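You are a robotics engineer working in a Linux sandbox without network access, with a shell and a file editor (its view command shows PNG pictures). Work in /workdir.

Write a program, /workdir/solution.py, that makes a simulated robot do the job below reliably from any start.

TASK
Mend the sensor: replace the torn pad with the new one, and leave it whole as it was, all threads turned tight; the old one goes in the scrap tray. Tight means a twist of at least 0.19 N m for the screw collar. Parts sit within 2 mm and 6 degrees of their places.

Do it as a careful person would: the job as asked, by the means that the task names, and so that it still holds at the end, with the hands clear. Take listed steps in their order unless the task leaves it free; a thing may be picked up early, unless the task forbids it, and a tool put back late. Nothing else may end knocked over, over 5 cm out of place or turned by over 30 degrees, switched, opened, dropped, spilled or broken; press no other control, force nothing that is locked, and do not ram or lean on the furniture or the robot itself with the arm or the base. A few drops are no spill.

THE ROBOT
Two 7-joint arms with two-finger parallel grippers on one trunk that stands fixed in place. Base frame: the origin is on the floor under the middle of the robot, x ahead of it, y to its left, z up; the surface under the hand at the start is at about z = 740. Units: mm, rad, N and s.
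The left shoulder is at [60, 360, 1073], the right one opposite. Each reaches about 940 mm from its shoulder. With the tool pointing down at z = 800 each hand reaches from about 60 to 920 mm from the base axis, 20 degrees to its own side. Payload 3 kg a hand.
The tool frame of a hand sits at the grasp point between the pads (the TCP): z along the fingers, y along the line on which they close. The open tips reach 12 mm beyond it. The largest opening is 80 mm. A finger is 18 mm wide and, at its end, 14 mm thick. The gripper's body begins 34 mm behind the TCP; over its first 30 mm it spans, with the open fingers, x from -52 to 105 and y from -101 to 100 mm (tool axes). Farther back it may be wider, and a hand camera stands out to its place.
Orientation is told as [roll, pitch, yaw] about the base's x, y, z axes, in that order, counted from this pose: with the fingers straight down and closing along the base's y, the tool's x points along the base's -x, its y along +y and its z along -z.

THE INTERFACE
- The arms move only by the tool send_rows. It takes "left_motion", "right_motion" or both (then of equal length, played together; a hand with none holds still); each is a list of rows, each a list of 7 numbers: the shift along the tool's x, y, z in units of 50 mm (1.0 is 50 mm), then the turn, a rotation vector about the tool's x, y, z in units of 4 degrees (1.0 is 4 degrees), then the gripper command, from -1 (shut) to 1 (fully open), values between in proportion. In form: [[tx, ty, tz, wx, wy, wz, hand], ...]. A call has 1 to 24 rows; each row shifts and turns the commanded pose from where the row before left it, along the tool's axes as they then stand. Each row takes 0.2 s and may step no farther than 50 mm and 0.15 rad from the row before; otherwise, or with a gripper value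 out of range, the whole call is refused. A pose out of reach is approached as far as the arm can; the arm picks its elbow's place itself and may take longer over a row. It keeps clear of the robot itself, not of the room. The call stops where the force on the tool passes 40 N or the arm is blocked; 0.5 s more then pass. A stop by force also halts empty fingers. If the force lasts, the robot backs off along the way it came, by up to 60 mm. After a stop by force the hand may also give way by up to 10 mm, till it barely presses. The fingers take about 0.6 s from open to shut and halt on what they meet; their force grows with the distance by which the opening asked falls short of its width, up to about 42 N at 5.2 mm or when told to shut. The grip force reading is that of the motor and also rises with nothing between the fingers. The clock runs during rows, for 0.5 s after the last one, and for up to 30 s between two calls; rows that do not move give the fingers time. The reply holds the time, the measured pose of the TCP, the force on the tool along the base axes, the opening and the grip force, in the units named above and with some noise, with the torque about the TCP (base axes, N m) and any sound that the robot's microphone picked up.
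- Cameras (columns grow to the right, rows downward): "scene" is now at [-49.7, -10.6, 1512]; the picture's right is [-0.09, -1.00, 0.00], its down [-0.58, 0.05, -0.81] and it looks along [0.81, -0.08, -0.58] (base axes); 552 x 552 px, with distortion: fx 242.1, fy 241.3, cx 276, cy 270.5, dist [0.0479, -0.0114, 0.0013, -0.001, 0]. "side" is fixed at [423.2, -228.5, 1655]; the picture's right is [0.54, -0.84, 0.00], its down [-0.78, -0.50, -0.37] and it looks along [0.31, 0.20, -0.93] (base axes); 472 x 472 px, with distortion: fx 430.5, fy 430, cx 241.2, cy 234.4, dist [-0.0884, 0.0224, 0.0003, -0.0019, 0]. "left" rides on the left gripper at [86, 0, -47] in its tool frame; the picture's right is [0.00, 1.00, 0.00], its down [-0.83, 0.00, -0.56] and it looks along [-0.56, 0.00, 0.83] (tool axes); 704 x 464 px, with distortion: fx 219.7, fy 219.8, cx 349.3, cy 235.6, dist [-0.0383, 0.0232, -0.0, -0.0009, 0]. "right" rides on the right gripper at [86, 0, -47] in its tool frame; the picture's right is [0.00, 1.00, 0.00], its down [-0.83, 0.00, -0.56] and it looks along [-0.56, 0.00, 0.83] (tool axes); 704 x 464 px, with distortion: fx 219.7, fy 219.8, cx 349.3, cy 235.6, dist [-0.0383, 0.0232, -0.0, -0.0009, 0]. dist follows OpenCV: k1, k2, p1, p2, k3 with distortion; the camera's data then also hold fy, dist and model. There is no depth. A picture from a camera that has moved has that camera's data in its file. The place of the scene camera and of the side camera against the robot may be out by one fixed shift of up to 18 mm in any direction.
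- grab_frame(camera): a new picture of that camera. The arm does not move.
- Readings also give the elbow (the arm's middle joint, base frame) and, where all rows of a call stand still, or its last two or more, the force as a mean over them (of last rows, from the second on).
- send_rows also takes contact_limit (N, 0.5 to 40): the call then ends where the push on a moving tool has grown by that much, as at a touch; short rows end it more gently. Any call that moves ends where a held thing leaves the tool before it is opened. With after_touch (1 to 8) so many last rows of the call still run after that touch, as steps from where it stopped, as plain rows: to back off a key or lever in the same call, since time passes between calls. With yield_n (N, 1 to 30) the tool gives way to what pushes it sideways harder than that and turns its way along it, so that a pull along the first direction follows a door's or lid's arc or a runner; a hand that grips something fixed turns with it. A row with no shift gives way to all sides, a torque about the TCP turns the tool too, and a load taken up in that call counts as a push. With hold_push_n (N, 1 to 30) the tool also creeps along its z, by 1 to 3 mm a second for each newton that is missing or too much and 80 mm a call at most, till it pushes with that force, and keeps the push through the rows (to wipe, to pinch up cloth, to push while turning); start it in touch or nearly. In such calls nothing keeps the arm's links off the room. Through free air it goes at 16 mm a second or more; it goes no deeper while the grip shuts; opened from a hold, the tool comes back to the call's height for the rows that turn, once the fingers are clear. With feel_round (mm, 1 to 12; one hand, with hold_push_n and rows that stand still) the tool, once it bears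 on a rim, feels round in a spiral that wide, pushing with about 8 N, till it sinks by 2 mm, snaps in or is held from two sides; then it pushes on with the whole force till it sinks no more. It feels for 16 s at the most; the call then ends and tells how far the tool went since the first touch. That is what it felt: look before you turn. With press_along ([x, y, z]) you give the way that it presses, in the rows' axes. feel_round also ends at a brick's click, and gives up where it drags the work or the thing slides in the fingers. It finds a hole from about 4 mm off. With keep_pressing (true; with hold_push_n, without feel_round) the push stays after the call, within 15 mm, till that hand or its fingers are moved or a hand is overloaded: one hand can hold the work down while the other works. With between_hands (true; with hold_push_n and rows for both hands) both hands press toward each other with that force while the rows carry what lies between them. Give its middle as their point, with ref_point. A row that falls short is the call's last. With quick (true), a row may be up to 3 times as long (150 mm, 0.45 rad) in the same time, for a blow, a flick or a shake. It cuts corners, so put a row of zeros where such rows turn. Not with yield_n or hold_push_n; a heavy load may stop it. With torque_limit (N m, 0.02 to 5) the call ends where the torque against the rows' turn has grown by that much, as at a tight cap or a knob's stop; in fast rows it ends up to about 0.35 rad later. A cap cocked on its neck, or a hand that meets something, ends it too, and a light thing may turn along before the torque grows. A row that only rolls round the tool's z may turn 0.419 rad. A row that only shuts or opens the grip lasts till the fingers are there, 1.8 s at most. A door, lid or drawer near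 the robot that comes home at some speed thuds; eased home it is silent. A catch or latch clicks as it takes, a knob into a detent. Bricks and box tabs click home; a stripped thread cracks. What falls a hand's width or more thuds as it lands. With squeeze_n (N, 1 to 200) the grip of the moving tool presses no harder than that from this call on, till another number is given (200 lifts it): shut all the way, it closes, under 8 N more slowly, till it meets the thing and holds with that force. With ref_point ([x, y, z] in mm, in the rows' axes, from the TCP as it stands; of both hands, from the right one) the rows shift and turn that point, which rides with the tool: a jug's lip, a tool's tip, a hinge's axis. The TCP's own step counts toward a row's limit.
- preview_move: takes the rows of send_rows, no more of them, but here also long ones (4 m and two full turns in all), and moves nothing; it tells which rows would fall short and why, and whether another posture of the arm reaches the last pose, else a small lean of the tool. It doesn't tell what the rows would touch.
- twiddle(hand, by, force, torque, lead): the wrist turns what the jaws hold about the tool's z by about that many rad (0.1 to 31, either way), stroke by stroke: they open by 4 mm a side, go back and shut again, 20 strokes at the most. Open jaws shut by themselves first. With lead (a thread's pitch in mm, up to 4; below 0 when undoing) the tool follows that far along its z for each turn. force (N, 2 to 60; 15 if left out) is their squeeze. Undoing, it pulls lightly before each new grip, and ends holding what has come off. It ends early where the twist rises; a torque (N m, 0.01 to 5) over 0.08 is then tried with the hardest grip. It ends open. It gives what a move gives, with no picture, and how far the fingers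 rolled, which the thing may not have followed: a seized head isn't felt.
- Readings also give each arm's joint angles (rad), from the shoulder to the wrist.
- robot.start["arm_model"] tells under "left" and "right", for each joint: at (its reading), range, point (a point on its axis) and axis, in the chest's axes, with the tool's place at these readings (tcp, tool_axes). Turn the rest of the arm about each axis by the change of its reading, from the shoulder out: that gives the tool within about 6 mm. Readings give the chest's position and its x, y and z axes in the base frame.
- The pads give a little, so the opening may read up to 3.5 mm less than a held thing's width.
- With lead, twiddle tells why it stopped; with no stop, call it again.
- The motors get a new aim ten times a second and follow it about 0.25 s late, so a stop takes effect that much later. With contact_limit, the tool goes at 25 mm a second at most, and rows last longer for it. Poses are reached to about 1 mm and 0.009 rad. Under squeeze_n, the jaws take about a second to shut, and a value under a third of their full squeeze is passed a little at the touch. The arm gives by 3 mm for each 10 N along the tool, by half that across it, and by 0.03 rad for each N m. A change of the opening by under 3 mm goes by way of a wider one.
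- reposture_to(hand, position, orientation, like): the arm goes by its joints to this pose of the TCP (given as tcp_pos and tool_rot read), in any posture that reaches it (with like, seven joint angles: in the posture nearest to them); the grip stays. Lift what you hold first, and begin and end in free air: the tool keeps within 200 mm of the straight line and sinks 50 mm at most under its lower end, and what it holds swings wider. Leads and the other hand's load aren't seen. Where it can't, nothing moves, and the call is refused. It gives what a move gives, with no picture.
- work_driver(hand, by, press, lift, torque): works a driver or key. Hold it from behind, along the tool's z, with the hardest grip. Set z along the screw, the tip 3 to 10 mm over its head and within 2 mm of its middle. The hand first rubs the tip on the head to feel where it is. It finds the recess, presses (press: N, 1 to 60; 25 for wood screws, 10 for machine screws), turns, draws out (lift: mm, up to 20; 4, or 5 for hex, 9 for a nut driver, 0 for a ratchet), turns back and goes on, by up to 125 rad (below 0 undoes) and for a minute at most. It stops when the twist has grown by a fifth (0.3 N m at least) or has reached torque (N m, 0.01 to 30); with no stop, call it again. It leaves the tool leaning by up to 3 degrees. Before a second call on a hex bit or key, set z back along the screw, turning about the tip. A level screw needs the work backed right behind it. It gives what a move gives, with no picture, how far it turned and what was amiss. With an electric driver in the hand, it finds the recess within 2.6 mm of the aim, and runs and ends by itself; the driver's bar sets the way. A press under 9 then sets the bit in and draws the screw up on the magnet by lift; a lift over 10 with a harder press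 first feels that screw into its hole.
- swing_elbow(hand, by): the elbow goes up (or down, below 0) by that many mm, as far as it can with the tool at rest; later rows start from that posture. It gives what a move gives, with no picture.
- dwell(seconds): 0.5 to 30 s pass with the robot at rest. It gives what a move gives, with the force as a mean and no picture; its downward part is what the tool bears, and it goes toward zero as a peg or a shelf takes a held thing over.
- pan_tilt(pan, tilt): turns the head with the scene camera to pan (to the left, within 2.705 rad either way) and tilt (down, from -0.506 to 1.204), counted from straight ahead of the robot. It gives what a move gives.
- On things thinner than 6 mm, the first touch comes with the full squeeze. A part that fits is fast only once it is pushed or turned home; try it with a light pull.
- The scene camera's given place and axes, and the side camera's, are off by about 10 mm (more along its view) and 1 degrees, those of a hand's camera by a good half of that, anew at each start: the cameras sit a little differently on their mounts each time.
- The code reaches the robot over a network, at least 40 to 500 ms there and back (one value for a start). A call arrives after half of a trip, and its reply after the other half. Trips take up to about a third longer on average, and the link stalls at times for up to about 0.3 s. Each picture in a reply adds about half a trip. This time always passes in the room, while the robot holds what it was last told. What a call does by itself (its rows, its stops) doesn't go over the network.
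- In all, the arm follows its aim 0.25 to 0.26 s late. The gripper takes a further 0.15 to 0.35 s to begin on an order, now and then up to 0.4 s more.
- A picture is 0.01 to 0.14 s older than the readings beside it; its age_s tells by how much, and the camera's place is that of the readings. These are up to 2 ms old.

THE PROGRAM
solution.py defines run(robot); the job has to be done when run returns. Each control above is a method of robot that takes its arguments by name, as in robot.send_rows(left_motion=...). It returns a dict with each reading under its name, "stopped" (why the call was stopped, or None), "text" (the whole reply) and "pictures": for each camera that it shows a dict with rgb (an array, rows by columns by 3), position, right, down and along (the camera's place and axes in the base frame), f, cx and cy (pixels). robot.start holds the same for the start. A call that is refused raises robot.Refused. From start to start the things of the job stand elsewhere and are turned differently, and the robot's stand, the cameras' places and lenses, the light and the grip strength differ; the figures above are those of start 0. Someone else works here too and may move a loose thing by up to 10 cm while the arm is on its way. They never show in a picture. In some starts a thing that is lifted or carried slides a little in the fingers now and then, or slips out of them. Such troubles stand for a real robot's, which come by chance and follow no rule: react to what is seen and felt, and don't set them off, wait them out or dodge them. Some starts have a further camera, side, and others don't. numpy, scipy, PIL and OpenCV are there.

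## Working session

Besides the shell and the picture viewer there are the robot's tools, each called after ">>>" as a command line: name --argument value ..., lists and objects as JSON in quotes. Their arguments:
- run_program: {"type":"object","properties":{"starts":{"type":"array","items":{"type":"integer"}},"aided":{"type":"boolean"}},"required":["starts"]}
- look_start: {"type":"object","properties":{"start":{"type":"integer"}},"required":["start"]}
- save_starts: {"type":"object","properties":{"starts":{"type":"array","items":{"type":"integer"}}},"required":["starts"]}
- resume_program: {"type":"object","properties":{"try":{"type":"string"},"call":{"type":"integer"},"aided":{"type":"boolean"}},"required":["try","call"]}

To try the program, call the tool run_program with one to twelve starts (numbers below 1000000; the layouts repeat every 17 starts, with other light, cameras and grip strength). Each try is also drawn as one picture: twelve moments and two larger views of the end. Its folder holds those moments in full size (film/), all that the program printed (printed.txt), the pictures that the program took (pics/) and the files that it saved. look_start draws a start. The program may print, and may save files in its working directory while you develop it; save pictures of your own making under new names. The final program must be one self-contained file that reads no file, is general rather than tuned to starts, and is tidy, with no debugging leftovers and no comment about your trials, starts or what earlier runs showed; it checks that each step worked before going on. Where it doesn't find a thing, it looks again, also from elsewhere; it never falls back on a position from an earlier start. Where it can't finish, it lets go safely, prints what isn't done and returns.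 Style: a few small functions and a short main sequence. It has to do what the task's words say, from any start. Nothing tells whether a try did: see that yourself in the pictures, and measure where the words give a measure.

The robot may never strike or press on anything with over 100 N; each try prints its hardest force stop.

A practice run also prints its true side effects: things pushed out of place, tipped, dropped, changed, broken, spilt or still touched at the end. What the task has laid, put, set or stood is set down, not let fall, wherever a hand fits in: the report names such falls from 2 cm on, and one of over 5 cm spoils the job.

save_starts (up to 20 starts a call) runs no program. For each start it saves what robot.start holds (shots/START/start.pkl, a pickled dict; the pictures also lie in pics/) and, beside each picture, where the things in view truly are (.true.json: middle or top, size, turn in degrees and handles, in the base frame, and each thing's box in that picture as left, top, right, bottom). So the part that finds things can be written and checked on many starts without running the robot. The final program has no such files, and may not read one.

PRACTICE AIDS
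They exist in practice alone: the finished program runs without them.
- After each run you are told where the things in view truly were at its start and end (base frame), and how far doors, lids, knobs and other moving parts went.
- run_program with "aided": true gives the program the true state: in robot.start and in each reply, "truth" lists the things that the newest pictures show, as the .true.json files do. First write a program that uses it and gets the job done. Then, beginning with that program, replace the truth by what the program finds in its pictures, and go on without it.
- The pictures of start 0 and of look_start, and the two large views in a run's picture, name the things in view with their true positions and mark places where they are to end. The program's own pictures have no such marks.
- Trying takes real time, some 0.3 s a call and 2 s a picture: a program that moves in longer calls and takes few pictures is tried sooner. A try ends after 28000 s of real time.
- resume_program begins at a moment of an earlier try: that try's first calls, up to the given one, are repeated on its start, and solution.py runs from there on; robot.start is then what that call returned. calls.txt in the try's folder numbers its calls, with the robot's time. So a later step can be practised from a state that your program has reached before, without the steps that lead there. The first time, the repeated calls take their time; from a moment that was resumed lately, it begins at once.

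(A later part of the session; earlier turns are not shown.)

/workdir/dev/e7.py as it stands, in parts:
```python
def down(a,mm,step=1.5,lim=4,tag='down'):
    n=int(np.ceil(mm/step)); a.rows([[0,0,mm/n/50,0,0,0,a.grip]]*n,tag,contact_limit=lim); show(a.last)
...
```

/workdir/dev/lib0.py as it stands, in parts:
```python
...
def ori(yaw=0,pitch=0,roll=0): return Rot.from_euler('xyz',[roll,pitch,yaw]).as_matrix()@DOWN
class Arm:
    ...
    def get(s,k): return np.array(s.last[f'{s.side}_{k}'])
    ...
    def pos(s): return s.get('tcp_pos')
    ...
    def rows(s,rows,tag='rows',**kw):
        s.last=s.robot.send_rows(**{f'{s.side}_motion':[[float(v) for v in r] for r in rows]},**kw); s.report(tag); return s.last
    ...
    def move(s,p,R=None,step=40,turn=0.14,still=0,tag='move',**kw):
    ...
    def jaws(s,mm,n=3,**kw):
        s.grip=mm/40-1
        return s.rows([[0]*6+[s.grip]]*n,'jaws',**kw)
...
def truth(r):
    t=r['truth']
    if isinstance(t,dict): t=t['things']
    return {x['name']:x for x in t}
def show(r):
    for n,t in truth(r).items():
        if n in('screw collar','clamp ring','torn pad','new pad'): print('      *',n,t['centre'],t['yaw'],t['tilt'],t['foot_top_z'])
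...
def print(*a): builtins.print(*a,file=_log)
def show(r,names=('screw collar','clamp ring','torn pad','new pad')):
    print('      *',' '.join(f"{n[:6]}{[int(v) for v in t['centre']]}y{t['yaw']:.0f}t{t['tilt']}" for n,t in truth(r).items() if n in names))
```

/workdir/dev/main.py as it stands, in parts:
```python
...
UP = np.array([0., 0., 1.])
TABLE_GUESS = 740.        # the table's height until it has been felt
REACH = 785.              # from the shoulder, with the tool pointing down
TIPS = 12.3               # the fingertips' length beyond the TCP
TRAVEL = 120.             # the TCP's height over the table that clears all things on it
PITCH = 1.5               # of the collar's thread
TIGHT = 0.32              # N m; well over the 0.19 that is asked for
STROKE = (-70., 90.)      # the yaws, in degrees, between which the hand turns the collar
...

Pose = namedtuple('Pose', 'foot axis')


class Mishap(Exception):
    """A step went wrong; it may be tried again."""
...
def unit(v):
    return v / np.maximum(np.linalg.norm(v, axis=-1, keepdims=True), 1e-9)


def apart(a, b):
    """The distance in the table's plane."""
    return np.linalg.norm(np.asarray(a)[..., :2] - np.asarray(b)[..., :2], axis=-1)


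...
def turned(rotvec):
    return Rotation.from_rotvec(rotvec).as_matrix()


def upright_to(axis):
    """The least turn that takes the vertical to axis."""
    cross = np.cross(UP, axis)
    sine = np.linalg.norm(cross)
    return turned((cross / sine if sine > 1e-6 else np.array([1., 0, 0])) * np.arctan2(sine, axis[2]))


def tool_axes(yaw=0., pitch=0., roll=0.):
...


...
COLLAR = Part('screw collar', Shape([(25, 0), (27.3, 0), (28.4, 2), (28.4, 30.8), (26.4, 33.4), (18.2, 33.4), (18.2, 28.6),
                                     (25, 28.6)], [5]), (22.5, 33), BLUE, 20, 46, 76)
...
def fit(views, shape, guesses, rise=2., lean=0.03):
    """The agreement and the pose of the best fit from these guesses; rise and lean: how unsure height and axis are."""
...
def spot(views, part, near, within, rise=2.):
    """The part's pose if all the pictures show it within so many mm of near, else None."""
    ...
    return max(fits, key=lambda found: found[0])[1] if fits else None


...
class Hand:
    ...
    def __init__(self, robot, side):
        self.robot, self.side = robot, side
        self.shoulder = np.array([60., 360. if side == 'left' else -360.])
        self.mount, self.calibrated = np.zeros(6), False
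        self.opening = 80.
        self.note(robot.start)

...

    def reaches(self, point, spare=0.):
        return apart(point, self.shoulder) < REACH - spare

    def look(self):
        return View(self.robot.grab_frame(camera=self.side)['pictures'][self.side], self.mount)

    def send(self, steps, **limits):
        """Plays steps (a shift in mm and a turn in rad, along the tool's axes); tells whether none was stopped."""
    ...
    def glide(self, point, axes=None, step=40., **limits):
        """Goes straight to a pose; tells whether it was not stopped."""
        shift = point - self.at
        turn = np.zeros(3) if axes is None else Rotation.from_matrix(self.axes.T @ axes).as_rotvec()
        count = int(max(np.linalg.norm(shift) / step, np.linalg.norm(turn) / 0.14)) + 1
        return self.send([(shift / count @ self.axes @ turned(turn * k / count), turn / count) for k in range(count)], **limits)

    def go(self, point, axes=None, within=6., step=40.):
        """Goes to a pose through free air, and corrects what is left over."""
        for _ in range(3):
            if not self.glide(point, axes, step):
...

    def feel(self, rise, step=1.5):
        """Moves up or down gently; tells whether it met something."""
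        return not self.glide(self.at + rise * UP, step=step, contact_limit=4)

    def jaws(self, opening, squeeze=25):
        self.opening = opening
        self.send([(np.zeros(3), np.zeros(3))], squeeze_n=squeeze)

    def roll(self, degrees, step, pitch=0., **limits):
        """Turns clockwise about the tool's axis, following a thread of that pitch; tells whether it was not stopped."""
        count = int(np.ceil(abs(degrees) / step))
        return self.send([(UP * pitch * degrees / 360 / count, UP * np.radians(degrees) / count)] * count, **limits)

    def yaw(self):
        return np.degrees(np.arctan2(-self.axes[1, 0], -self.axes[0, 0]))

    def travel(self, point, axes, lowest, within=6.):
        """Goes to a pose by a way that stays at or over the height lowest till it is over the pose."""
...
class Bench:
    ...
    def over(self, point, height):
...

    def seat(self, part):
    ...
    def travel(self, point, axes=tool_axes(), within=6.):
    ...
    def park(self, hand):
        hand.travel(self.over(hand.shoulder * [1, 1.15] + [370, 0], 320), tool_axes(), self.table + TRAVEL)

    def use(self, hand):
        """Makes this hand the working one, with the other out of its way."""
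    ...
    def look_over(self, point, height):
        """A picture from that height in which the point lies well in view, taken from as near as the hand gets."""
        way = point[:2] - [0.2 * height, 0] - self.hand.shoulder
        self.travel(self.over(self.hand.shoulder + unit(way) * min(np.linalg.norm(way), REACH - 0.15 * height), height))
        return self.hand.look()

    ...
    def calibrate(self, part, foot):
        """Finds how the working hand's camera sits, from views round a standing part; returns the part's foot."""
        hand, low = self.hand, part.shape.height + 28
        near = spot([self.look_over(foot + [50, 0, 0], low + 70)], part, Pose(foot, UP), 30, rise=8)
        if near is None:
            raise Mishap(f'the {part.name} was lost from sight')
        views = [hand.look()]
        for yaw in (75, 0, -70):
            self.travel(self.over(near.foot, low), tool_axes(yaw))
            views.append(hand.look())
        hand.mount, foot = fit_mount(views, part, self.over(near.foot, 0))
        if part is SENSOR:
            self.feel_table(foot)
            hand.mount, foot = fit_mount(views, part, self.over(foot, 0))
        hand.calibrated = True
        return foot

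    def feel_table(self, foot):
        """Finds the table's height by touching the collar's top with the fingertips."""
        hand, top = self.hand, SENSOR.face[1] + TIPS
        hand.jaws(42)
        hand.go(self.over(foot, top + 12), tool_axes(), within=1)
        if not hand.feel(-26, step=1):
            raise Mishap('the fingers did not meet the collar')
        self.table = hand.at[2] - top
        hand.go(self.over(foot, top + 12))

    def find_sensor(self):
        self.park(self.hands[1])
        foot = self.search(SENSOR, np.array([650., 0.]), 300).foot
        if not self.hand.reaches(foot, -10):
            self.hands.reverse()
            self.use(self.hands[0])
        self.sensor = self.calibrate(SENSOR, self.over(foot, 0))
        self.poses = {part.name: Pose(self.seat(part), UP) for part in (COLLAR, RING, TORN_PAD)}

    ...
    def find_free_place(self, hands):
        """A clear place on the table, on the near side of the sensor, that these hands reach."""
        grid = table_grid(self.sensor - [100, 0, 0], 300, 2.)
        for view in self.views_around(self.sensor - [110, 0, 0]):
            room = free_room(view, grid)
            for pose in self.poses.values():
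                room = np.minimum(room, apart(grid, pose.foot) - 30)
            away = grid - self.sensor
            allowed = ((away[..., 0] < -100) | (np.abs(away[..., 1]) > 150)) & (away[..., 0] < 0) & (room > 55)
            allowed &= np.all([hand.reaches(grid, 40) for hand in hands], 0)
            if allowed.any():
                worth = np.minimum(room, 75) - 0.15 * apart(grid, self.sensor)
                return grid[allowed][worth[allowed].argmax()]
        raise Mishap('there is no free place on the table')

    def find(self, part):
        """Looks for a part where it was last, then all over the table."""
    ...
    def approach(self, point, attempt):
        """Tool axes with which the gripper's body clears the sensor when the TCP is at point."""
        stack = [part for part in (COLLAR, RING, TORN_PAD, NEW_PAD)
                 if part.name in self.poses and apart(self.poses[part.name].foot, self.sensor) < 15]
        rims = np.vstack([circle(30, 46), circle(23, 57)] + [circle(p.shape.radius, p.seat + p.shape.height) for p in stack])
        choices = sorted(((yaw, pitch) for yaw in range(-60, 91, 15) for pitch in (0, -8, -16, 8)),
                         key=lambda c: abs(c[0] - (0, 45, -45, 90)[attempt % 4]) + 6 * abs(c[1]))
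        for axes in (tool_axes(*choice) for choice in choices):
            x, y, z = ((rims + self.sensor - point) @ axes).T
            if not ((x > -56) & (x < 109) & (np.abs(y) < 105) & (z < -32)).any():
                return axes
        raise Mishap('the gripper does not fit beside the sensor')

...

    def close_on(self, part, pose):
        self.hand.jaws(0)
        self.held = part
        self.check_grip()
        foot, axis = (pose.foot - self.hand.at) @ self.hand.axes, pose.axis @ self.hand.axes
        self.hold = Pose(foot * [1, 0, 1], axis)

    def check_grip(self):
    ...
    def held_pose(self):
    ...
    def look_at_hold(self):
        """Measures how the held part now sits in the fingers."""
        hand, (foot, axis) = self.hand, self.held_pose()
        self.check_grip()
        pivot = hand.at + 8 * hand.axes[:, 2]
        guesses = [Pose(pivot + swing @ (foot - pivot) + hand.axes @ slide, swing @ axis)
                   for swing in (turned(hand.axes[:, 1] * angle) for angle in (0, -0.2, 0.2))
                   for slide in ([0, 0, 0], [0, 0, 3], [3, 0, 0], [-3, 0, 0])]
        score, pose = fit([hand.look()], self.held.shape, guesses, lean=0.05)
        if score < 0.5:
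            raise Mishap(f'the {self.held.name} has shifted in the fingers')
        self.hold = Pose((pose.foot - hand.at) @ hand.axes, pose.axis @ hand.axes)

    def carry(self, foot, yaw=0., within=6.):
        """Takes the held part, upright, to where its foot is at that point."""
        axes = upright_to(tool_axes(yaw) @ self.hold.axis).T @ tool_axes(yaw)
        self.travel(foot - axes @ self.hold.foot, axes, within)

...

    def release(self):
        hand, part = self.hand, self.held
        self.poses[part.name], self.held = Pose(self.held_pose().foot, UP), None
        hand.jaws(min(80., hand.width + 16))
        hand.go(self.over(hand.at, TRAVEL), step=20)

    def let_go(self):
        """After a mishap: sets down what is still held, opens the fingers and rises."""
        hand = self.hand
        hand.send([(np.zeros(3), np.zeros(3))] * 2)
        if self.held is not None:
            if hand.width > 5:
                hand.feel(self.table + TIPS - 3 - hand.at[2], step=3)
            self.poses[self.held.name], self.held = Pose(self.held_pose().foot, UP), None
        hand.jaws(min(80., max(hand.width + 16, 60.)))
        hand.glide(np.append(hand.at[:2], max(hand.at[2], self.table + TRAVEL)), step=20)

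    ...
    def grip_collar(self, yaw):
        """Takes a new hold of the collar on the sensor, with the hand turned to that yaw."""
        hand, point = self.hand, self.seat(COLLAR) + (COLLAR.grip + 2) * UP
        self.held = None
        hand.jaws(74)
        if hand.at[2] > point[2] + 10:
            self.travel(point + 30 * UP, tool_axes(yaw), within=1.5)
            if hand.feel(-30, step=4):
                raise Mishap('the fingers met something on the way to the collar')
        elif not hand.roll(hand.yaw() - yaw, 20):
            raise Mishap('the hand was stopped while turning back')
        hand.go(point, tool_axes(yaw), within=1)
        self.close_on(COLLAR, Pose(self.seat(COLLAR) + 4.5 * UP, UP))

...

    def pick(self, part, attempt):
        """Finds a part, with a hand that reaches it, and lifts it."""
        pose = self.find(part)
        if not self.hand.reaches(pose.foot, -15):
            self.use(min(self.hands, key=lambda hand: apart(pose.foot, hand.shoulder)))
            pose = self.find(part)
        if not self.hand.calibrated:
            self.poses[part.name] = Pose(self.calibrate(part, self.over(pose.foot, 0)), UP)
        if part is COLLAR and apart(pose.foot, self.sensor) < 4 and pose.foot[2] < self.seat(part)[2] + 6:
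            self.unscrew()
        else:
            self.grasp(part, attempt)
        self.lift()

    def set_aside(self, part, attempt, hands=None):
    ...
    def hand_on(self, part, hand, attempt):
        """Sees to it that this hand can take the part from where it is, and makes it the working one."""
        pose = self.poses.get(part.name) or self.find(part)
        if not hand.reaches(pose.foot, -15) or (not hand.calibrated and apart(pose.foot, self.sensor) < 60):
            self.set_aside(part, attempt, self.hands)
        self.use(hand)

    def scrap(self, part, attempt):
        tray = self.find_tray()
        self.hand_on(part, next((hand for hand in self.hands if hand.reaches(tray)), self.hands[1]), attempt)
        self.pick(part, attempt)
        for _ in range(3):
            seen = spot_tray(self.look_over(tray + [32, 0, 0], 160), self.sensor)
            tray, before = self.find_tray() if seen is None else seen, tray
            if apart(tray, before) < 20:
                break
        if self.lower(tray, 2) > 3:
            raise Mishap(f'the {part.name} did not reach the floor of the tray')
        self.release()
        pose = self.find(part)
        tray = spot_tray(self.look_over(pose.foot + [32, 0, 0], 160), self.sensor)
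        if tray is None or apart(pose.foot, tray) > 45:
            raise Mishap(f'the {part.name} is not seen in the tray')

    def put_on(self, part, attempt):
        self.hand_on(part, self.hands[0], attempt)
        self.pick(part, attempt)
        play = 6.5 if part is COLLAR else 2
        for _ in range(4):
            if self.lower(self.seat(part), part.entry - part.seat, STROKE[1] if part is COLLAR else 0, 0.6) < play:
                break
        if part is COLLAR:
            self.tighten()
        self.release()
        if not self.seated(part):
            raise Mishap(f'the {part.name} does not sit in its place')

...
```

```bash
cd /workdir && cat > dev/e11.py <<'E'
def run(robot):
    T=truth(robot.start)
    a=Arm(robot,'right'); b=Arm(robot,'left')
    c=np.array(T['screw collar']['centre'][:2]); S=('screw collar',)
    b.move([450,380,1050],ori()); a.last=b.last
    y0=np.radians(-70)
    a.move([*c,850],ori(y0),still=2); a.move([*c,808],ori(y0),step=20,still=2)
    def turn(deg,extra=0,step=20,tag='turn',**kw):
        n=int(np.ceil(abs(deg)/step))
        a.rows([[0,0,(deg/360*1.5-extra)/n/50,0,0,deg/n/4,a.grip]]*n+[[0]*6+[a.grip]],f'{tag}{deg}',**kw); show(a.last,S)
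    def pull():
        z=a.pos[2]; a.rows([[0,0,-1.5/50,0,0,0,-1]]*5,'PULL',contact_limit=7); show(a.last,S); print('rose',a.pos[2]-z); return a.pos[2]-z>3
    def regrip(yaw):
        a.jaws(74,1); show(a.last,S)
        d=np.degrees(a.get('tool_rot')[2])-yaw; n=int(np.ceil(abs(d)/20))
        a.rows([[0,0,0,0,0,d/n/4,a.grip]]*n,'back'); a.move([*c,808],ori(np.radians(yaw)),still=2); a.jaws(0,1,squeeze_n=25)
    a.jaws(0,1,squeeze_n=25)
    for i in range(9):
        turn(-160,1.5)
        if pull(): break
        regrip(-70)
    for trial in range(3):
        print('=== TRIAL',trial)
        regrip(0)
        if pull(): continue
        if trial==0:
            for i in range(4): turn(-5,0.3)
            if pull(): continue
        for d in ((20,45,90) if trial==0 else (60,) if trial==1 else (30,)):
            regrip(45); turn(d); turn(-d-30,1.5,10,torque_limit=0.2)
            if pull(): break
    a.jaws(74,1); a.move([*c,860])
E
cat dev/lib0.py dev/e11.py > solution.py
```

```text
(no output)
```

>>> run_program --starts '[0]' --aided true

```text
start 0: the program ran to its end; ended at 149 s after 73 calls; force stops 0; side effects: none; picture: runs/014_start0/film.png
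truly, at the start (base frame, mm): new pad middle [783.0, -282.0, 755.0], turned 145.0 degrees; clamp ring middle [720.0, -150.0, 810.0], turned -90.0 degrees; screw collar middle [720.0, -150.0, 802.0], turned -90.0 degrees; torn pad middle [720.0, -150.0, 807.0], turned -90.0 degrees; scrap top [698.0, 128.0, 744.0], turned -62.0 degrees; spares dish middle [592.0, -343.0, 747.0], turned -81.0 degrees; cradle bracket middle [480.0, -210.0, 760.0], turned 91.0 degrees; scrap tray middle [698.0, 128.0, 754.0], turned -62.0 degrees
truly, at the end (base frame, mm): new pad middle [783.0, -282.0, 755.0], turned 145.0 degrees; clamp ring middle [718.0, -150.0, 810.0], turned -91.0 degrees; screw collar middle [720.0, -150.0, 807.0], turned 9.0 degrees; torn pad middle [719.0, -150.0, 807.0], turned -91.0 degrees; scrap top [698.0, 128.0, 744.0], turned -62.0 degrees; touch sensor leaflet middle [934.0, -184.0, 873.0], turned -89.0 degrees; spares dish middle [592.0, -343.0, 747.0], turned -81.0 degrees; cradle bracket middle [480.0, -210.0, 760.0], turned 91.0 degrees; scrap tray middle [698.0, 128.0, 754.0], turned -62.0 degrees
```

```bash
cd /workdir && grep -v "^back\|^move\|^jaws\|>> mean" runs/014_start0/log.txt | sed 's/  */ /g; s/>> *stopped in row \([0-9]*\) (right hand): \(.\{30\}\).*/STOP\1 \2/' | cut -c1-170
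```

```text
turn-160 t 12.2 p [ 720. -149.5 807.7] r [0. 0. 1.579] F [-1.2 2.9 -4.1] T [ 0.04 -0.06 -0.02] w 57.9 g 23.3 
 * screw [720, -150, 803]y71t0
PULL t 13.9 p [ 720. -149.5 807.7] r [ 0. -0.002 1.579] F [-2.4 1.8 1.4] T [-0.04 -0.04 0.03] w 57.9 g 23.5 STOP
 STOP3 the force on the tool changed 
 * screw [720, -150, 803]y71t0
rose 0.0
 * screw [720, -150, 803]y70t0
turn-160 t 24.9 p [ 720. -150.2 808.8] r [-0.002 0.004 1.583] F [ 0.8 -0.9 -2.9] T [ 0. -0.01 0.04] w 57.6 g 24.8 
 * screw [720, -150, 804]y-129t0
PULL t 26.7 p [ 720. -150.2 808.8] r [-0.002 0.004 1.58 ] F [0.6 0.1 0.8] T [-0.02 0.03 0.05] w 57.6 g 24.8 STOP
 STOP3 the force on the tool changed 
 * screw [720, -150, 804]y-129t0
rose 0.0
 * screw [720, -150, 804]y-129t0
turn-160 t 37.6 p [ 720.1 -150.8 808.5] r [-0.004 0.004 1.58 ] F [-0.1 -2.2 -3.5] T [ 0.02 -0.03 -0.04] w 57.4 g 24.4 
 * screw [720, -150, 804]y31t0
PULL t 39.4 p [ 720.1 -150.8 808.5] r [-0.004 0.004 1.58 ] F [-2.6 -4.2 -0.7] T [0.01 0.07 0. ] w 57.4 g 25.4 STOP
 STOP4 the force on the tool changed 
 * screw [720, -150, 804]y31t0
rose 0.0
 * screw [720, -150, 804]y31t0
turn-160 t 51.1 p [ 719.8 -150.3 808.8] r [0. 0.005 1.58 ] F [-0.5 -0.3 -2.1] T [ 0.03 -0.21 0.06] w 56.8 g 23.6 
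 * screw [720, -150, 805]y-169t0
PULL t 52.8 p [ 719.8 -150.3 808.9] r [0.002 0.005 1.578] F [-2.3 -1.2 0.5] T [-0.04 0.04 -0.02] w 56.8 g 24.2 STOP
 STOP3 the force on the tool changed 
 * screw [720, -150, 805]y-169t0
rose 0.10000000000002274
 * screw [720, -150, 805]y-169t0
turn-160 t 64.2 p [ 720. -150.9 808.5] r [0. 0.007 1.574] F [ 0.6 -2.8 -6.3] T [-0.16 -0.22 0.02] w 57.1 g 24.6 
 * screw [720, -150, 806]y-9t0
PULL t 65.8 p [ 720. -150.9 808.6] r [0.002 0.005 1.572] F [-1.2 -1.9 0. ] T [ 0. -0.03 0.02] w 57.1 g 24.5 STOP
 STOP3 the force on the tool changed 
 * screw [720, -150, 806]y-9t0
rose 0.10000000000002274
 * screw [720, -150, 806]y-9t0
turn-160 t 77.0 p [ 720.2 -149.8 808.6] r [0.002 0.002 1.581] F [ 3.3 3.9 -5.7] T [-0.02 -0.02 0.02] w 57.4 g 24.5 
 * screw [720, -150, 806]y151t0
PULL t 78.8 p [ 720.2 -149.8 808.6] r [0.002 0. 1.584] F [0.1 1.4 1.1] T [0. 0.05 0.04] w 57.4 g 24.7 STOP
 STOP4 the force on the tool changed 
 * screw [720, -150, 806]y151t0
rose 0.0
 * screw [720, -150, 806]y151t0
turn-160 t 89.7 p [ 720.1 -150.3 809.6] r [-0.002 0.007 1.578] F [-0.5 -3.9 -0.4] T [-0.07 -0.01 0. ] w 57.5 g 24.1 
 * screw [720, -150, 808]y-49t0
PULL t 91.7 p [ 718.9 -149.1 817.7] r [-0.002 0.003 1.576] F [ 0. 0. -0.4] T [-0.01 -0.01 -0.01] w 57.5 g 24.0 
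 * screw [719, -148, 816]y-49t0
rose 8.100000000000023
=== TRIAL 0
 * screw [720, -150, 807]y-49t0
PULL t 101.3 p [ 720.4 -148.9 815.5] r [-0.007 0.004 0.007] F [ 0.2 -0.3 0. ] T [-0.04 0.02 0.02] w 57.8 g 24.7 
 * screw [720, -149, 814]y-49t0
rose 6.899999999999977
=== TRIAL 1
 * screw [720, -150, 807]y-49t0
PULL t 109.4 p [ 720.6 -150.5 808.8] r [0.002 0.001 0. ] F [0.6 1. 0.7] T [-0.03 -0.01 0.05] w 57.7 g 24.8 STOP
 STOP3 the force on the tool changed 
 * screw [720, -150, 807]y-49t0
rose 0.0
 * screw [720, -150, 807]y-49t0
turn60 t 118.1 p [ 720.7 -150.5 808.8] r [ 0. -0.005 -0.277] F [ 3.8 -1.7 2.7] T [-0.36 0.24 -0.06] w 57.9 g 24.7 
 * screw [720, -150, 807]y-110t0
turn-90 t 121.1 p [ 719.9 -149.6 809.3] r [-0.002 -0.002 1.3 ] F [-0.6 -0.8 -0.9] T [-0.01 0. -0.02] w 57.9 g 24.8 
 * screw [720, -150, 807]y-19t0
PULL t 123.1 p [ 720.7 -149.7 817.2] r [-0.002 0. 1.3 ] F [ 0.6 0.9 -0.6] T [ 0.01 -0.02 -0.04] w 57.9 g 24.8 
 * screw [720, -151, 815]y-19t0
rose 7.900000000000091
=== TRIAL 2
 * screw [720, -150, 807]y-19t0
PULL t 132.6 p [ 720.2 -150.2 808.1] r [-0.004 -0.004 0. ] F [ 0.4 -0.3 0.1] T [-0.01 -0.02 -0.01] w 57.8 g 24.6 STOP
 STOP4 the force on the tool changed 
 * screw [720, -150, 807]y-19t0
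rose -0.10000000000002274
 * screw [720, -150, 807]y-19t0
turn30 t 141.2 p [ 719.9 -150.4 808.1] r [0. 0.002 0.256] F [-0.1 0. -0.1] T [0.02 0. 0.06] w 57.8 g 24.4 
 * screw [720, -150, 807]y-49t0
turn-60 t 143.5 p [ 720.3 -150. 809.9] r [-0.002 0.002 1.302] F [0.2 0.7 0.2] T [-0.03 0. -0.01] w 57.8 g 25.2 
 * screw [720, -150, 809]y11t1
PULL t 145.5 p [ 719.4 -149.8 817.1] r [-0.002 0.002 1.302] F [ 0. 0.2 -1.7] T [0.01 0.01 0.02] w 57.8 g 24.6 
 * screw [719, -150, 816]y11t1
rose 7.2000000000000455
```

```bash
cd /workdir && cat > dev/ed.py <<'E'
class Ed:
    def __init__(s,f='/workdir/dev/main.py'): s.f=f; s.s=open(f).read()
    def rep(s,a,b):
        assert s.s.count(a)==1,(s.s.count(a),a); s.s=s.s.replace(a,b)
    def between(s,a,b,new):
        assert s.s.count(a)==1,(s.s.count(a),a); i=s.s.index(a); j=s.s.index(b,i+len(a)); s.s=s.s[:i]+new+s.s[j:]
    def save(s): open(s.f,'w').write(s.s)
E
python3 - <<'E'
import sys; sys.path.insert(0,'dev')
from ed import Ed
e=Ed()
e.rep("REACH = 785.              # from the shoulder, with the tool pointing down\n","")
e.rep("self.shoulder = np.array([60., 360. if side == 'left' else -360.])","self.shoulder = np.array([60., 360. if side == 'left' else -360., 1073.])")
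e.between("    def reaches(self","    def look(self",'''    def spare_reach(self, point, axes=tool_axes()):
        """By how much the arm is short of being stretched, with the TCP at point."""
        wrist = point - 207 * axes[:, 2]
        return 714 - np.hypot(apart(wrist, self.shoulder) - 88, wrist[..., 2] - self.shoulder[2])

''')
e.between("        turn = np.zeros(3) if axes is None","    def go(",'''        turn = np.zeros(3) if axes is None else Rotation.from_matrix(self.axes.T @ axes).as_rotvec()
        turn = turn * (np.linalg.norm(turn) > 0.012)
        count = int(max(np.linalg.norm(shift) / step, np.linalg.norm(turn) / 0.14)) + 1
        steps = [(shift / count @ self.axes @ turned(turn * k / count), turn / count) for k in range(count)]
        return self.send(steps + [STILL] * 2, **limits)

''')
e.rep("Pose = namedtuple('Pose', 'foot axis')\n","STILL = np.zeros(3), np.zeros(3)\n\nPose = namedtuple('Pose', 'foot axis')\n")
e.rep("self.send([(np.zeros(3), np.zeros(3))], squeeze_n=squeeze)","self.send([STILL], squeeze_n=squeeze)")
e.rep("hand.send([(np.zeros(3), np.zeros(3))] * 2)","hand.send([STILL] * 2)")
e.between("    def feel(self","    def jaws(",'''    def feel(self, point, step=1.5, force=4):
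        """Moves gently; tells whether it met something."""
        return not self.glide(point, step=step, contact_limit=force)

    def pull(self, rise):
        """Pulls up lightly; tells whether what is held came along."""
        start = self.at
        self.feel(start + rise * UP, step=2.5, force=8)
        return self.at[2] > start[2] + 2.5

''')
e.between("    def roll(self","    def yaw(",'''    def roll(self, degrees, step, sink=0., **limits):
        """Turns clockwise about the tool's axis while sinking by so many mm; tells whether it was not stopped."""
        count = int(np.ceil(abs(degrees) / step))
        return self.send([(UP * sink / count, UP * np.radians(degrees) / count)] * count, **limits)

''')
e.rep("hand.shoulder * [1, 1.15] + [370, 0]","hand.shoulder * [1, 1.15, 0] + [370, 0, 0]")
e.between("        way = point[:2] - [0.2","        return self.hand.look()",'''        aim = self.over(point, height) - [0.2 * height, 0, 0]
        aim[:2] += unit(aim[:2] - self.hand.shoulder[:2]) * min(self.hand.spare_reach(aim) - 5, 0)
        self.travel(aim)
''')
e.rep('''        near = spot([self.look_over(foot + [50, 0, 0], low + 70)], part, Pose(foot, UP), 30, rise=8)
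''','''        views = [self.look_over(foot + [50, 0, 0], low + 70)]
        near = spot(views, part, Pose(foot, UP), 30, rise=8)
''')
e.rep("        views = [hand.look()]\n","")
e.rep('''        hand.go(self.over(foot, top + 12), tool_axes(), within=1)
        if not hand.feel(-26, step=1):''','''        hand.go(self.over(foot, top + 12), tool_axes())
        if not hand.feel(self.over(foot, top - 14), step=1):''')
e.rep("if not self.hand.reaches(foot, -10):","if self.hand.spare_reach(self.over(foot, TRAVEL)) < 10:")
e.rep("allowed &= np.all([hand.reaches(grid, 40) for hand in hands], 0)","allowed &= np.all([hand.spare_reach(grid) > 40 for hand in hands], 0)")
e.between("        choices = sorted(","    def close_on(",'''        choices = sorted(((yaw, pitch) for yaw in range(-60, 91, 15) for pitch in (0, -7, 7, -14)),
                         key=lambda c: abs(c[0] - (0, 45, -45, 90)[attempt % 4]) + 8 * abs(c[1]))
        for axes in (tool_axes(*choice) for choice in choices):
            x, y, z = ((rims + self.sensor - point) @ axes).T
            if self.hand.spare_reach(point, axes) > 0 and not ((x > -56) & (x < 109) & (np.abs(y) < 105) & (z < -32)).any():
                return axes
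        raise Mishap('the gripper cannot get there')

    def grasp(self, part, attempt):
        """Takes hold of a part that was just found, looking again on the way down."""
        hand, pose = self.hand, self.poses[part.name]
        axes = self.approach(pose.foot + part.grip * UP, attempt)
        grip = part.grip + 9 * abs(axes[2, 0])
        hand.jaws(min(80., 2 * part.shape.radius + 22))
        self.travel(pose.foot + (part.shape.height + TIPS + 10) * UP, axes)
        views = []
        for height in (grip + 5, grip):
            views.append(hand.look())
            score, seen = fit(views, part.shape, [pose], rise=0.5)
            if score < 0.55 or apart(seen.foot, pose.foot) > 6:
                raise Mishap(f'the {part.name} is no longer where it was seen')
            pose = seen
            aim = pose.foot + height * UP
            if hand.feel(aim, step=3) and hand.at[2] > aim[2] + 2:
                raise Mishap(f'the fingers met something on the way to the {part.name}')
        if abs(hand.at[2] - aim[2]) > 0.8:
            hand.feel(np.append(hand.at[:2], aim[2]))
        self.close_on(part, pose)

''')
e.between("        score, pose = fit([hand.look()], self.held.shape, guesses","        if score < 0.5",'''        views = [hand.look()]
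        score, pose = max(fit(views, self.held.shape, guesses[:1], lean=0.015), fit(views, self.held.shape, guesses, lean=0.05),
                          key=lambda found: found[0] - 0.06 * (found[1].axis @ axis < 0.9995))
''')
e.between("    def carry(self","    def release(",'''    def upright_hold(self, foot, yaw):
        """The TCP and the tool's axes with which the held part stands upright on that point."""
        axes = upright_to(tool_axes(yaw) @ self.hold.axis).T @ tool_axes(yaw)
        return foot - axes @ self.hold.foot, axes

    def lift(self):
        hand, clear = self.hand, self.held_pose().foot[2] + self.held.entry - self.held.seat
        while self.held_pose().foot[2] < clear:
            if not hand.pull(clear + 4 - self.held_pose().foot[2]):
                raise Mishap(f'the {self.held.name} did not come away')
            self.check_grip()
        hand.go(self.over(hand.at, TRAVEL), step=20)
        self.look_at_hold()

    def lower(self, goal, clearance, yaw=0.):
        """Lowers the held part onto goal, by touch from that clearance on; returns how far it stays above."""
        self.travel(*self.upright_hold(goal + (clearance + 16) * UP, yaw))
        self.look_at_hold()
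        self.hand.go(*self.upright_hold(goal + (clearance + 9) * UP, yaw))
        for height in np.arange(clearance + 3, -16, -7):
            if self.hand.feel(goal + height * UP - self.hand.axes @ self.hold.foot):
                self.check_grip()
                return self.held_pose().foot[2] - goal[2]
        raise Mishap(f'the {self.held.name} met nothing to stand on')

''')
e.rep("hand.feel(self.table + TIPS - 3 - hand.at[2], step=3)","hand.feel(self.over(hand.at, TIPS - 3), step=3)")
e.between("            self.travel(point + 30 * UP","    def pick(",'''            self.travel(point + 30 * UP, tool_axes(yaw))
            if hand.feel(point, step=4):
                raise Mishap('the fingers met something on the way to the collar')
        elif not hand.roll(hand.yaw() - yaw, 20):
            raise Mishap('the hand was stopped while turning back')
        if np.linalg.norm(hand.at - point) > 1:
            hand.go(point, tool_axes(yaw), within=1.5)
        self.close_on(COLLAR, Pose(self.seat(COLLAR) + 4.5 * UP, UP))

    def unscrew(self, caught):
        """Undoes the collar stroke by stroke, with a light pull, till it comes away.

        One that is caught at the thread's mouth has to be turned in a little first."""
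        hand, stroke = self.hand, STROKE[1] - STROKE[0]
        for count in range(14):
            self.grip_collar(STROKE[0] + 50 * caught)
            if caught:
                hand.roll(50, 10, torque_limit=0.2)
            caught = not hand.roll(-stroke, 20, -PITCH * stroke / 360 - 1.5, torque_limit=0.25 if count else 2)
            if hand.pull(6):
                return
        raise Mishap('the collar did not come off')

    def tighten(self):
        """Turns the held collar down till it bears, then on in small steps till it is tight."""
        hand, stroke = self.hand, STROKE[1] - STROKE[0]
        for _ in range(14):
            if not hand.roll(stroke, 10, PITCH * stroke / 360, torque_limit=0.15):
                break
            self.grip_collar(STROKE[1])
        self.grip_collar(30)
        for _ in range(40):
            hand.roll(1.5, 1.5)
            if hand.twist > TIGHT:
                return
        raise Mishap('the collar did not come tight')

''')
e.rep("if not self.hand.reaches(pose.foot, -15):","if self.hand.spare_reach(pose.foot) < -30:")
e.rep("            self.unscrew()\n","            self.unscrew(caught=pose.foot[2] > self.seat(part)[2] + 2.5)\n")
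e.between("        pose = self.poses.get(part.name) or self.find(part)","        self.use(hand)\n\n    def scrap",'''        if part.name not in self.poses:
            self.use(hand)
            self.find(part)
        foot = self.poses[part.name].foot
        if hand.spare_reach(foot) < -30 or (not hand.calibrated and apart(foot, self.sensor) < 60):
            self.set_aside(part, attempt, self.hands)
''')
e.rep("if hand.reaches(tray))","if hand.spare_reach(tray) > 10)")
e.rep("STROKE[1] if part is COLLAR else 0, 0.6) < play","STROKE[1] if part is COLLAR else 0) < play")
e.save()
E
python3 -c "import sys; sys.path.insert(0,'dev'); import main"; cat dev/main.py dev/debug.py > solution.py
```

```text
(no output)
```

>>> run_program --starts '[0,1,2,3,4,5,7,8,9,10,12,16]' --aided true

```text
start 0: the program ran to its end; ended at 598 s after 293 calls; force stops 0; side effects: none; picture: runs/015_start0/film.png
truly, at the start (base frame, mm): new pad middle [783.0, -282.0, 755.0], turned 145.0 degrees; clamp ring middle [720.0, -150.0, 810.0], turned -90.0 degrees; screw collar middle [720.0, -150.0, 802.0], turned -90.0 degrees; torn pad middle [720.0, -150.0, 807.0], turned -90.0 degrees; scrap top [698.0, 128.0, 744.0], turned -62.0 degrees; spares dish middle [592.0, -343.0, 747.0], turned -81.0 degrees; cradle bracket middle [480.0, -210.0, 760.0], turned 91.0 degrees; scrap tray middle [698.0, 128.0, 754.0], turned -62.0 degrees
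truly, at the end (base frame, mm): new pad middle [720.0, -150.0, 807.0], turned 145.0 degrees; clamp ring middle [720.0, -150.0, 810.0], turned -90.0 degrees; screw collar middle [720.0, -150.0, 802.0], turned -44.0 degrees; torn pad middle [702.0, 128.0, 759.0], turned -98.0 degrees; scrap top [698.0, 128.0, 744.0], turned -62.0 degrees; spares dish middle [592.0, -343.0, 747.0], turned -81.0 degrees; cradle bracket middle [480.0, -210.0, 760.0], turned 91.0 degrees
The sensor is mended.

start 1: the program ran to its end; ended at 571 s after 323 calls; force stops 0; side effects: none; picture: runs/015_start1/film.png
truly, at the start (base frame, mm): new pad middle [534.0, 44.0, 755.0], turned 128.0 degrees; clamp ring middle [670.0, 50.0, 810.0], turned -90.0 degrees; screw collar middle [670.0, 50.0, 802.0], turned -90.0 degrees; torn pad middle [670.0, 50.0, 807.0], turned -90.0 degrees; scrap top [586.0, 260.0, 744.0], turned -94.0 degrees; spares dish middle [656.0, -140.0, 747.0], turned -90.0 degrees; cradle bracket middle [430.0, -10.0, 760.0], turned 91.0 degrees; scrap tray middle [586.0, 260.0, 754.0], turned -94.0 degrees; touch sensor leaflet middle [928.0, 58.0, 873.0], turned -108.0 degrees
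truly, at the end (base frame, mm): new pad middle [670.0, 50.0, 807.0], turned 129.0 degrees; clamp ring middle [670.0, 50.0, 810.0], turned -90.0 degrees; screw collar middle [670.0, 50.0, 802.0], turned -83.0 degrees; torn pad middle [589.0, 259.0, 759.0], turned -169.0 degrees; scrap top [586.0, 260.0, 744.0], turned -94.0 degrees; scrap tray middle [586.0, 260.0, 754.0], turned -94.0 degrees
Trouble: the torn pad is not rightly between the fingers.
Trouble: the screw collar is no longer where it was seen.
The sensor is mended.

start 2: the program ran to its end; ended at 588 s after 367 calls; force stops 0; side effects: none; picture: runs/015_start2/film.png
truly, at the start (base frame, mm): new pad middle [832.0, -226.0, 755.0], turned 126.0 degrees; clamp ring middle [770.0, -50.0, 810.0], turned -90.0 degrees; screw collar middle [770.0, -50.0, 802.0], turned -90.0 degrees; torn pad middle [770.0, -50.0, 807.0], turned -90.0 degrees; scrap top [762.0, 180.0, 744.0], turned -65.0 degrees; scrap tray middle [762.0, 180.0, 754.0], turned -65.0 degrees; cradle bracket middle [530.0, -110.0, 760.0], turned 91.0 degrees; spares dish middle [668.0, -251.0, 747.0], turned -75.0 degrees
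truly, at the end (base frame, mm): new pad middle [770.0, -50.0, 807.0], turned 80.0 degrees; clamp ring middle [770.0, -50.0, 810.0], turned -91.0 degrees; screw collar middle [770.0, -50.0, 802.0], turned 154.0 degrees; torn pad middle [762.0, 181.0, 759.0], turned -90.0 degrees; scrap top [762.0, 180.0, 744.0], turned -65.0 degrees; spares dish middle [668.0, -251.0, 747.0], turned -75.0 degrees; cradle bracket middle [530.0, -110.0, 760.0], turned 91.0 degrees
Trouble: the torn pad is not rightly between the fingers.
Trouble: the views of the torn pad do not agree.
Trouble: the right arm was stopped on its way.
The sensor is mended.

start 3: the program ran to its end; ended at 556 s after 292 calls; force stops 0; side effects: none; picture: runs/015_start3/film.png
truly, at the start (base frame, mm): new pad middle [521.0, -44.0, 755.0], turned -67.0 degrees; clamp ring middle [670.0, -50.0, 810.0], turned -90.0 degrees; screw collar middle [670.0, -50.0, 802.0], turned -90.0 degrees; torn pad middle [670.0, -50.0, 807.0], turned -90.0 degrees; scrap top [671.0, 227.0, 744.0], turned -107.0 degrees; cradle bracket middle [430.0, -110.0, 760.0], turned 91.0 degrees; spares dish middle [688.0, -260.0, 747.0], turned -92.0 degrees; scrap tray middle [671.0, 227.0, 754.0], turned -107.0 degrees
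truly, at the end (base frame, mm): new pad middle [670.0, -50.0, 807.0], turned -68.0 degrees; clamp ring middle [670.0, -50.0, 810.0], turned -91.0 degrees; screw collar middle [670.0, -50.0, 802.0], turned -46.0 degrees; torn pad middle [675.0, 225.0, 759.0], turned -81.0 degrees; scrap top [671.0, 227.0, 744.0], turned -107.0 degrees; cradle bracket middle [430.0, -110.0, 760.0], turned 91.0 degrees; spares dish middle [688.0, -260.0, 747.0], turned -92.0 degrees; scrap tray middle [671.0, 227.0, 754.0], turned -107.0 degrees
The sensor is mended.

start 4: the program ran to its end; ended at 480 s after 325 calls; force stops 0; side effects: none; picture: runs/015_start4/film.png
truly, at the start (base frame, mm): new pad middle [558.0, 93.0, 755.0], turned -40.0 degrees; clamp ring middle [670.0, 50.0, 810.0], turned -90.0 degrees; screw collar middle [670.0, 50.0, 802.0], turned -90.0 degrees; torn pad middle [670.0, 50.0, 807.0], turned -90.0 degrees; scrap top [575.0, 292.0, 744.0], turned -124.0 degrees; scrap tray middle [575.0, 292.0, 754.0], turned -124.0 degrees; spares dish middle [704.0, -109.0, 747.0], turned -89.0 degrees; cradle bracket middle [430.0, -10.0, 760.0], turned 92.0 degrees
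truly, at the end (base frame, mm): new pad middle [669.0, 50.0, 807.0], turned -39.0 degrees; clamp ring middle [670.0, 50.0, 810.0], turned -89.0 degrees; screw collar middle [670.0, 50.0, 802.0], turned 91.0 degrees; torn pad middle [578.0, 291.0, 759.0], turned -83.0 degrees; scrap top [575.0, 292.0, 744.0], turned -124.0 degrees; scrap tray middle [575.0, 292.0, 754.0], turned -124.0 degrees
Trouble: the screw collar did not come away.
Trouble: the screw collar is no longer where it was seen.
The sensor is mended.

start 5: the program ran to its end; ended at 494 s after 259 calls; force stops 0; side effects: none; picture: runs/015_start5/film.png
truly, at the start (base frame, mm): new pad middle [571.0, -419.0, 755.0], turned -170.0 degrees; clamp ring middle [720.0, -150.0, 810.0], turned -90.0 degrees; screw collar middle [720.0, -150.0, 802.0], turned -90.0 degrees; torn pad middle [720.0, -150.0, 807.0], turned -90.0 degrees; scrap top [622.0, -36.0, 744.0], turned -117.0 degrees; spares dish middle [669.0, -284.0, 747.0], turned -99.0 degrees; cradle bracket middle [480.0, -210.0, 760.0], turned 91.0 degrees; scrap tray middle [622.0, -36.0, 754.0], turned -117.0 degrees
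truly, at the end (base frame, mm): new pad middle [720.0, -150.0, 807.0], turned -170.0 degrees; clamp ring middle [720.0, -150.0, 810.0], turned -90.0 degrees; screw collar middle [720.0, -150.0, 802.0], turned -46.0 degrees; torn pad middle [622.0, -35.0, 759.0], turned -90.0 degrees; scrap top [622.0, -36.0, 744.0], turned -117.0 degrees; cradle bracket middle [480.0, -210.0, 760.0], turned 91.0 degrees; spares dish middle [669.0, -284.0, 747.0], turned -99.0 degrees
The sensor is mended.

start 7: the program ran to its end; ended at 350 s after 217 calls; force stops 0; side effects: none; picture: runs/015_start7/film.png
truly, at the start (base frame, mm): new pad middle [774.0, -51.0, 755.0], turned -140.0 degrees; clamp ring middle [670.0, 50.0, 810.0], turned -90.0 degrees; screw collar middle [670.0, 50.0, 802.0], turned -90.0 degrees; torn pad middle [670.0, 50.0, 807.0], turned -90.0 degrees; scrap top [649.0, 228.0, 744.0], turned -64.0 degrees; scrap tray middle [649.0, 228.0, 754.0], turned -64.0 degrees; spares dish middle [590.0, -100.0, 747.0], turned -105.0 degrees; cradle bracket middle [430.0, -10.0, 760.0], turned 91.0 degrees
truly, at the end (base frame, mm): new pad middle [774.0, -51.0, 755.0], turned -140.0 degrees; clamp ring middle [670.0, 49.0, 810.0], turned -90.0 degrees; screw collar middle [670.0, 50.0, 807.0], turned -50.0 degrees; torn pad middle [670.0, 50.0, 807.0], turned -90.0 degrees; scrap top [649.0, 228.0, 744.0], turned -64.0 degrees; scrap tray middle [649.0, 228.0, 754.0], turned -64.0 degrees; cradle bracket middle [430.0, -10.0, 760.0], turned 91.0 degrees; spares dish middle [590.0, -100.0, 747.0], turned -105.0 degrees
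Trouble: the screw collar is not rightly between the fingers.
Trouble: the screw collar was not found.
Trouble: the screw collar was not found.
Trouble: the screw collar was not found.
Trouble: the screw collar was not found.
Gave up: it went wrong too often.
Not done: take off the collar, take off the ring, put the torn pad in the tray, fit the new pad, fit the ring, screw the collar tight.

start 8: the program ran to its end; ended at 515 s after 272 calls; force stops 0; side effects: none; picture: runs/015_start8/film.png
truly, at the start (base frame, mm): new pad middle [722.0, -274.0, 755.0], turned 48.0 degrees; clamp ring middle [670.0, -150.0, 810.0], turned -90.0 degrees; screw collar middle [670.0, -150.0, 802.0], turned -90.0 degrees; torn pad middle [670.0, -150.0, 807.0], turned -90.0 degrees; scrap top [653.0, 50.0, 744.0], turned -98.0 degrees; scrap tray middle [653.0, 50.0, 754.0], turned -98.0 degrees; spares dish middle [607.0, -313.0, 747.0], turned -90.0 degrees; cradle bracket middle [430.0, -210.0, 760.0], turned 91.0 degrees
truly, at the end (base frame, mm): new pad middle [670.0, -150.0, 807.0], turned 33.0 degrees; clamp ring middle [669.0, -150.0, 810.0], turned -90.0 degrees; screw collar middle [670.0, -150.0, 802.0], turned -51.0 degrees; torn pad middle [653.0, 50.0, 759.0], turned -90.0 degrees; scrap top [653.0, 50.0, 744.0], turned -98.0 degrees; cradle bracket middle [430.0, -210.0, 760.0], turned 91.0 degrees; spares dish middle [607.0, -313.0, 747.0], turned -90.0 degrees
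The sensor is mended.

start 9: the program ran to its end; ended at 431 s after 285 calls; force stops 0; side effects: none; picture: runs/015_start9/film.png
truly, at the start (base frame, mm): new pad middle [548.0, -194.0, 755.0], turned -25.0 degrees; clamp ring middle [670.0, -100.0, 810.0], turned -90.0 degrees; screw collar middle [670.0, -100.0, 802.0], turned -90.0 degrees; torn pad middle [670.0, -100.0, 807.0], turned -90.0 degrees; scrap top [651.0, 51.0, 744.0], turned -94.0 degrees; scrap tray middle [651.0, 51.0, 754.0], turned -94.0 degrees; spares dish middle [654.0, -335.0, 747.0], turned -73.0 degrees; cradle bracket middle [430.0, -160.0, 760.0], turned 92.0 degrees; touch sensor leaflet middle [882.0, -43.0, 873.0], turned -91.0 degrees
truly, at the end (base frame, mm): new pad middle [670.0, -100.0, 807.0], turned -25.0 degrees; clamp ring middle [670.0, -100.0, 810.0], turned -140.0 degrees; screw collar middle [670.0, -100.0, 802.0], turned -83.0 degrees; torn pad middle [652.0, 50.0, 759.0], turned -91.0 degrees; scrap top [651.0, 51.0, 744.0], turned -94.0 degrees; spares dish middle [654.0, -335.0, 747.0], turned -73.0 degrees; cradle bracket middle [430.0, -160.0, 760.0], turned 92.0 degrees
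Trouble: the clamp ring does not sit in its place.
The sensor is mended.

start 10: the program ran to its end; ended at 570 s after 303 calls; force stops 0; side effects: none; picture: runs/015_start10/film.png
truly, at the start (base frame, mm): new pad middle [740.0, -239.0, 755.0], turned 176.0 degrees; clamp ring middle [670.0, -150.0, 810.0], turned -90.0 degrees; screw collar middle [670.0, -150.0, 802.0], turned -90.0 degrees; torn pad middle [670.0, -150.0, 807.0], turned -90.0 degrees; scrap top [743.0, 48.0, 744.0], turned -77.0 degrees; spares dish middle [594.0, -321.0, 747.0], turned -111.0 degrees; cradle bracket middle [430.0, -210.0, 760.0], turned 92.0 degrees; scrap tray middle [743.0, 48.0, 754.0], turned -77.0 degrees
truly, at the end (base frame, mm): new pad middle [670.0, -150.0, 807.0], turned 176.0 degrees; clamp ring middle [670.0, -150.0, 810.0], turned -90.0 degrees; screw collar middle [670.0, -150.0, 802.0], turned -46.0 degrees; torn pad middle [745.0, 49.0, 759.0], turned -90.0 degrees; scrap top [743.0, 48.0, 744.0], turned -77.0 degrees; spares dish middle [594.0, -321.0, 747.0], turned -111.0 degrees; cradle bracket middle [430.0, -210.0, 760.0], turned 92.0 degrees
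The sensor is mended.

start 12: the program ran to its end; ended at 581 s after 301 calls; force stops 0; side effects: none; picture: runs/015_start12/film.png
truly, at the start (base frame, mm): new pad middle [745.0, -62.0, 755.0], turned 63.0 degrees; clamp ring middle [720.0, 50.0, 810.0], turned -90.0 degrees; screw collar middle [720.0, 50.0, 802.0], turned -90.0 degrees; torn pad middle [720.0, 50.0, 807.0], turned -90.0 degrees; scrap top [692.0, 321.0, 744.0], turned -91.0 degrees; cradle bracket middle [480.0, -10.0, 760.0], turned 92.0 degrees; spares dish middle [624.0, -89.0, 747.0], turned -53.0 degrees; scrap tray middle [692.0, 321.0, 754.0], turned -91.0 degrees
truly, at the end (base frame, mm): new pad middle [719.0, 50.0, 807.0], turned -1.0 degrees; clamp ring middle [719.0, 50.0, 810.0], turned -93.0 degrees; screw collar middle [720.0, 50.0, 802.0], turned -42.0 degrees; torn pad middle [696.0, 321.0, 759.0], turned -91.0 degrees; scrap top [692.0, 321.0, 744.0], turned -91.0 degrees; scrap tray middle [692.0, 321.0, 754.0], turned -91.0 degrees
The sensor is mended.

start 16: the program ran to its end; ended at 473 s after 291 calls; force stops 0; side effects: none; picture: runs/015_start16/film.png
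truly, at the start (base frame, mm): new pad middle [777.0, -176.0, 755.0], turned -37.0 degrees; clamp ring middle [670.0, -50.0, 810.0], turned -90.0 degrees; screw collar middle [670.0, -50.0, 802.0], turned -90.0 degrees; torn pad middle [670.0, -50.0, 807.0], turned -90.0 degrees; scrap top [721.0, 221.0, 744.0], turned -65.0 degrees; spares dish middle [561.0, -169.0, 747.0], turned -79.0 degrees; cradle bracket middle [430.0, -110.0, 760.0], turned 91.0 degrees; scrap tray middle [721.0, 221.0, 754.0], turned -65.0 degrees; touch sensor leaflet middle [958.0, -97.0, 873.0], turned -100.0 degrees
truly, at the end (base frame, mm): new pad middle [670.0, -50.0, 807.0], turned -22.0 degrees; clamp ring middle [670.0, -50.0, 810.0], turned -90.0 degrees; screw collar middle [670.0, -50.0, 802.0], turned -45.0 degrees; torn pad middle [724.0, 223.0, 759.0], turned -90.0 degrees; scrap top [721.0, 221.0, 744.0], turned -65.0 degrees; spares dish middle [561.0, -169.0, 747.0], turned -79.0 degrees; cradle bracket middle [430.0, -110.0, 760.0], turned 91.0 degrees
The sensor is mended.
```

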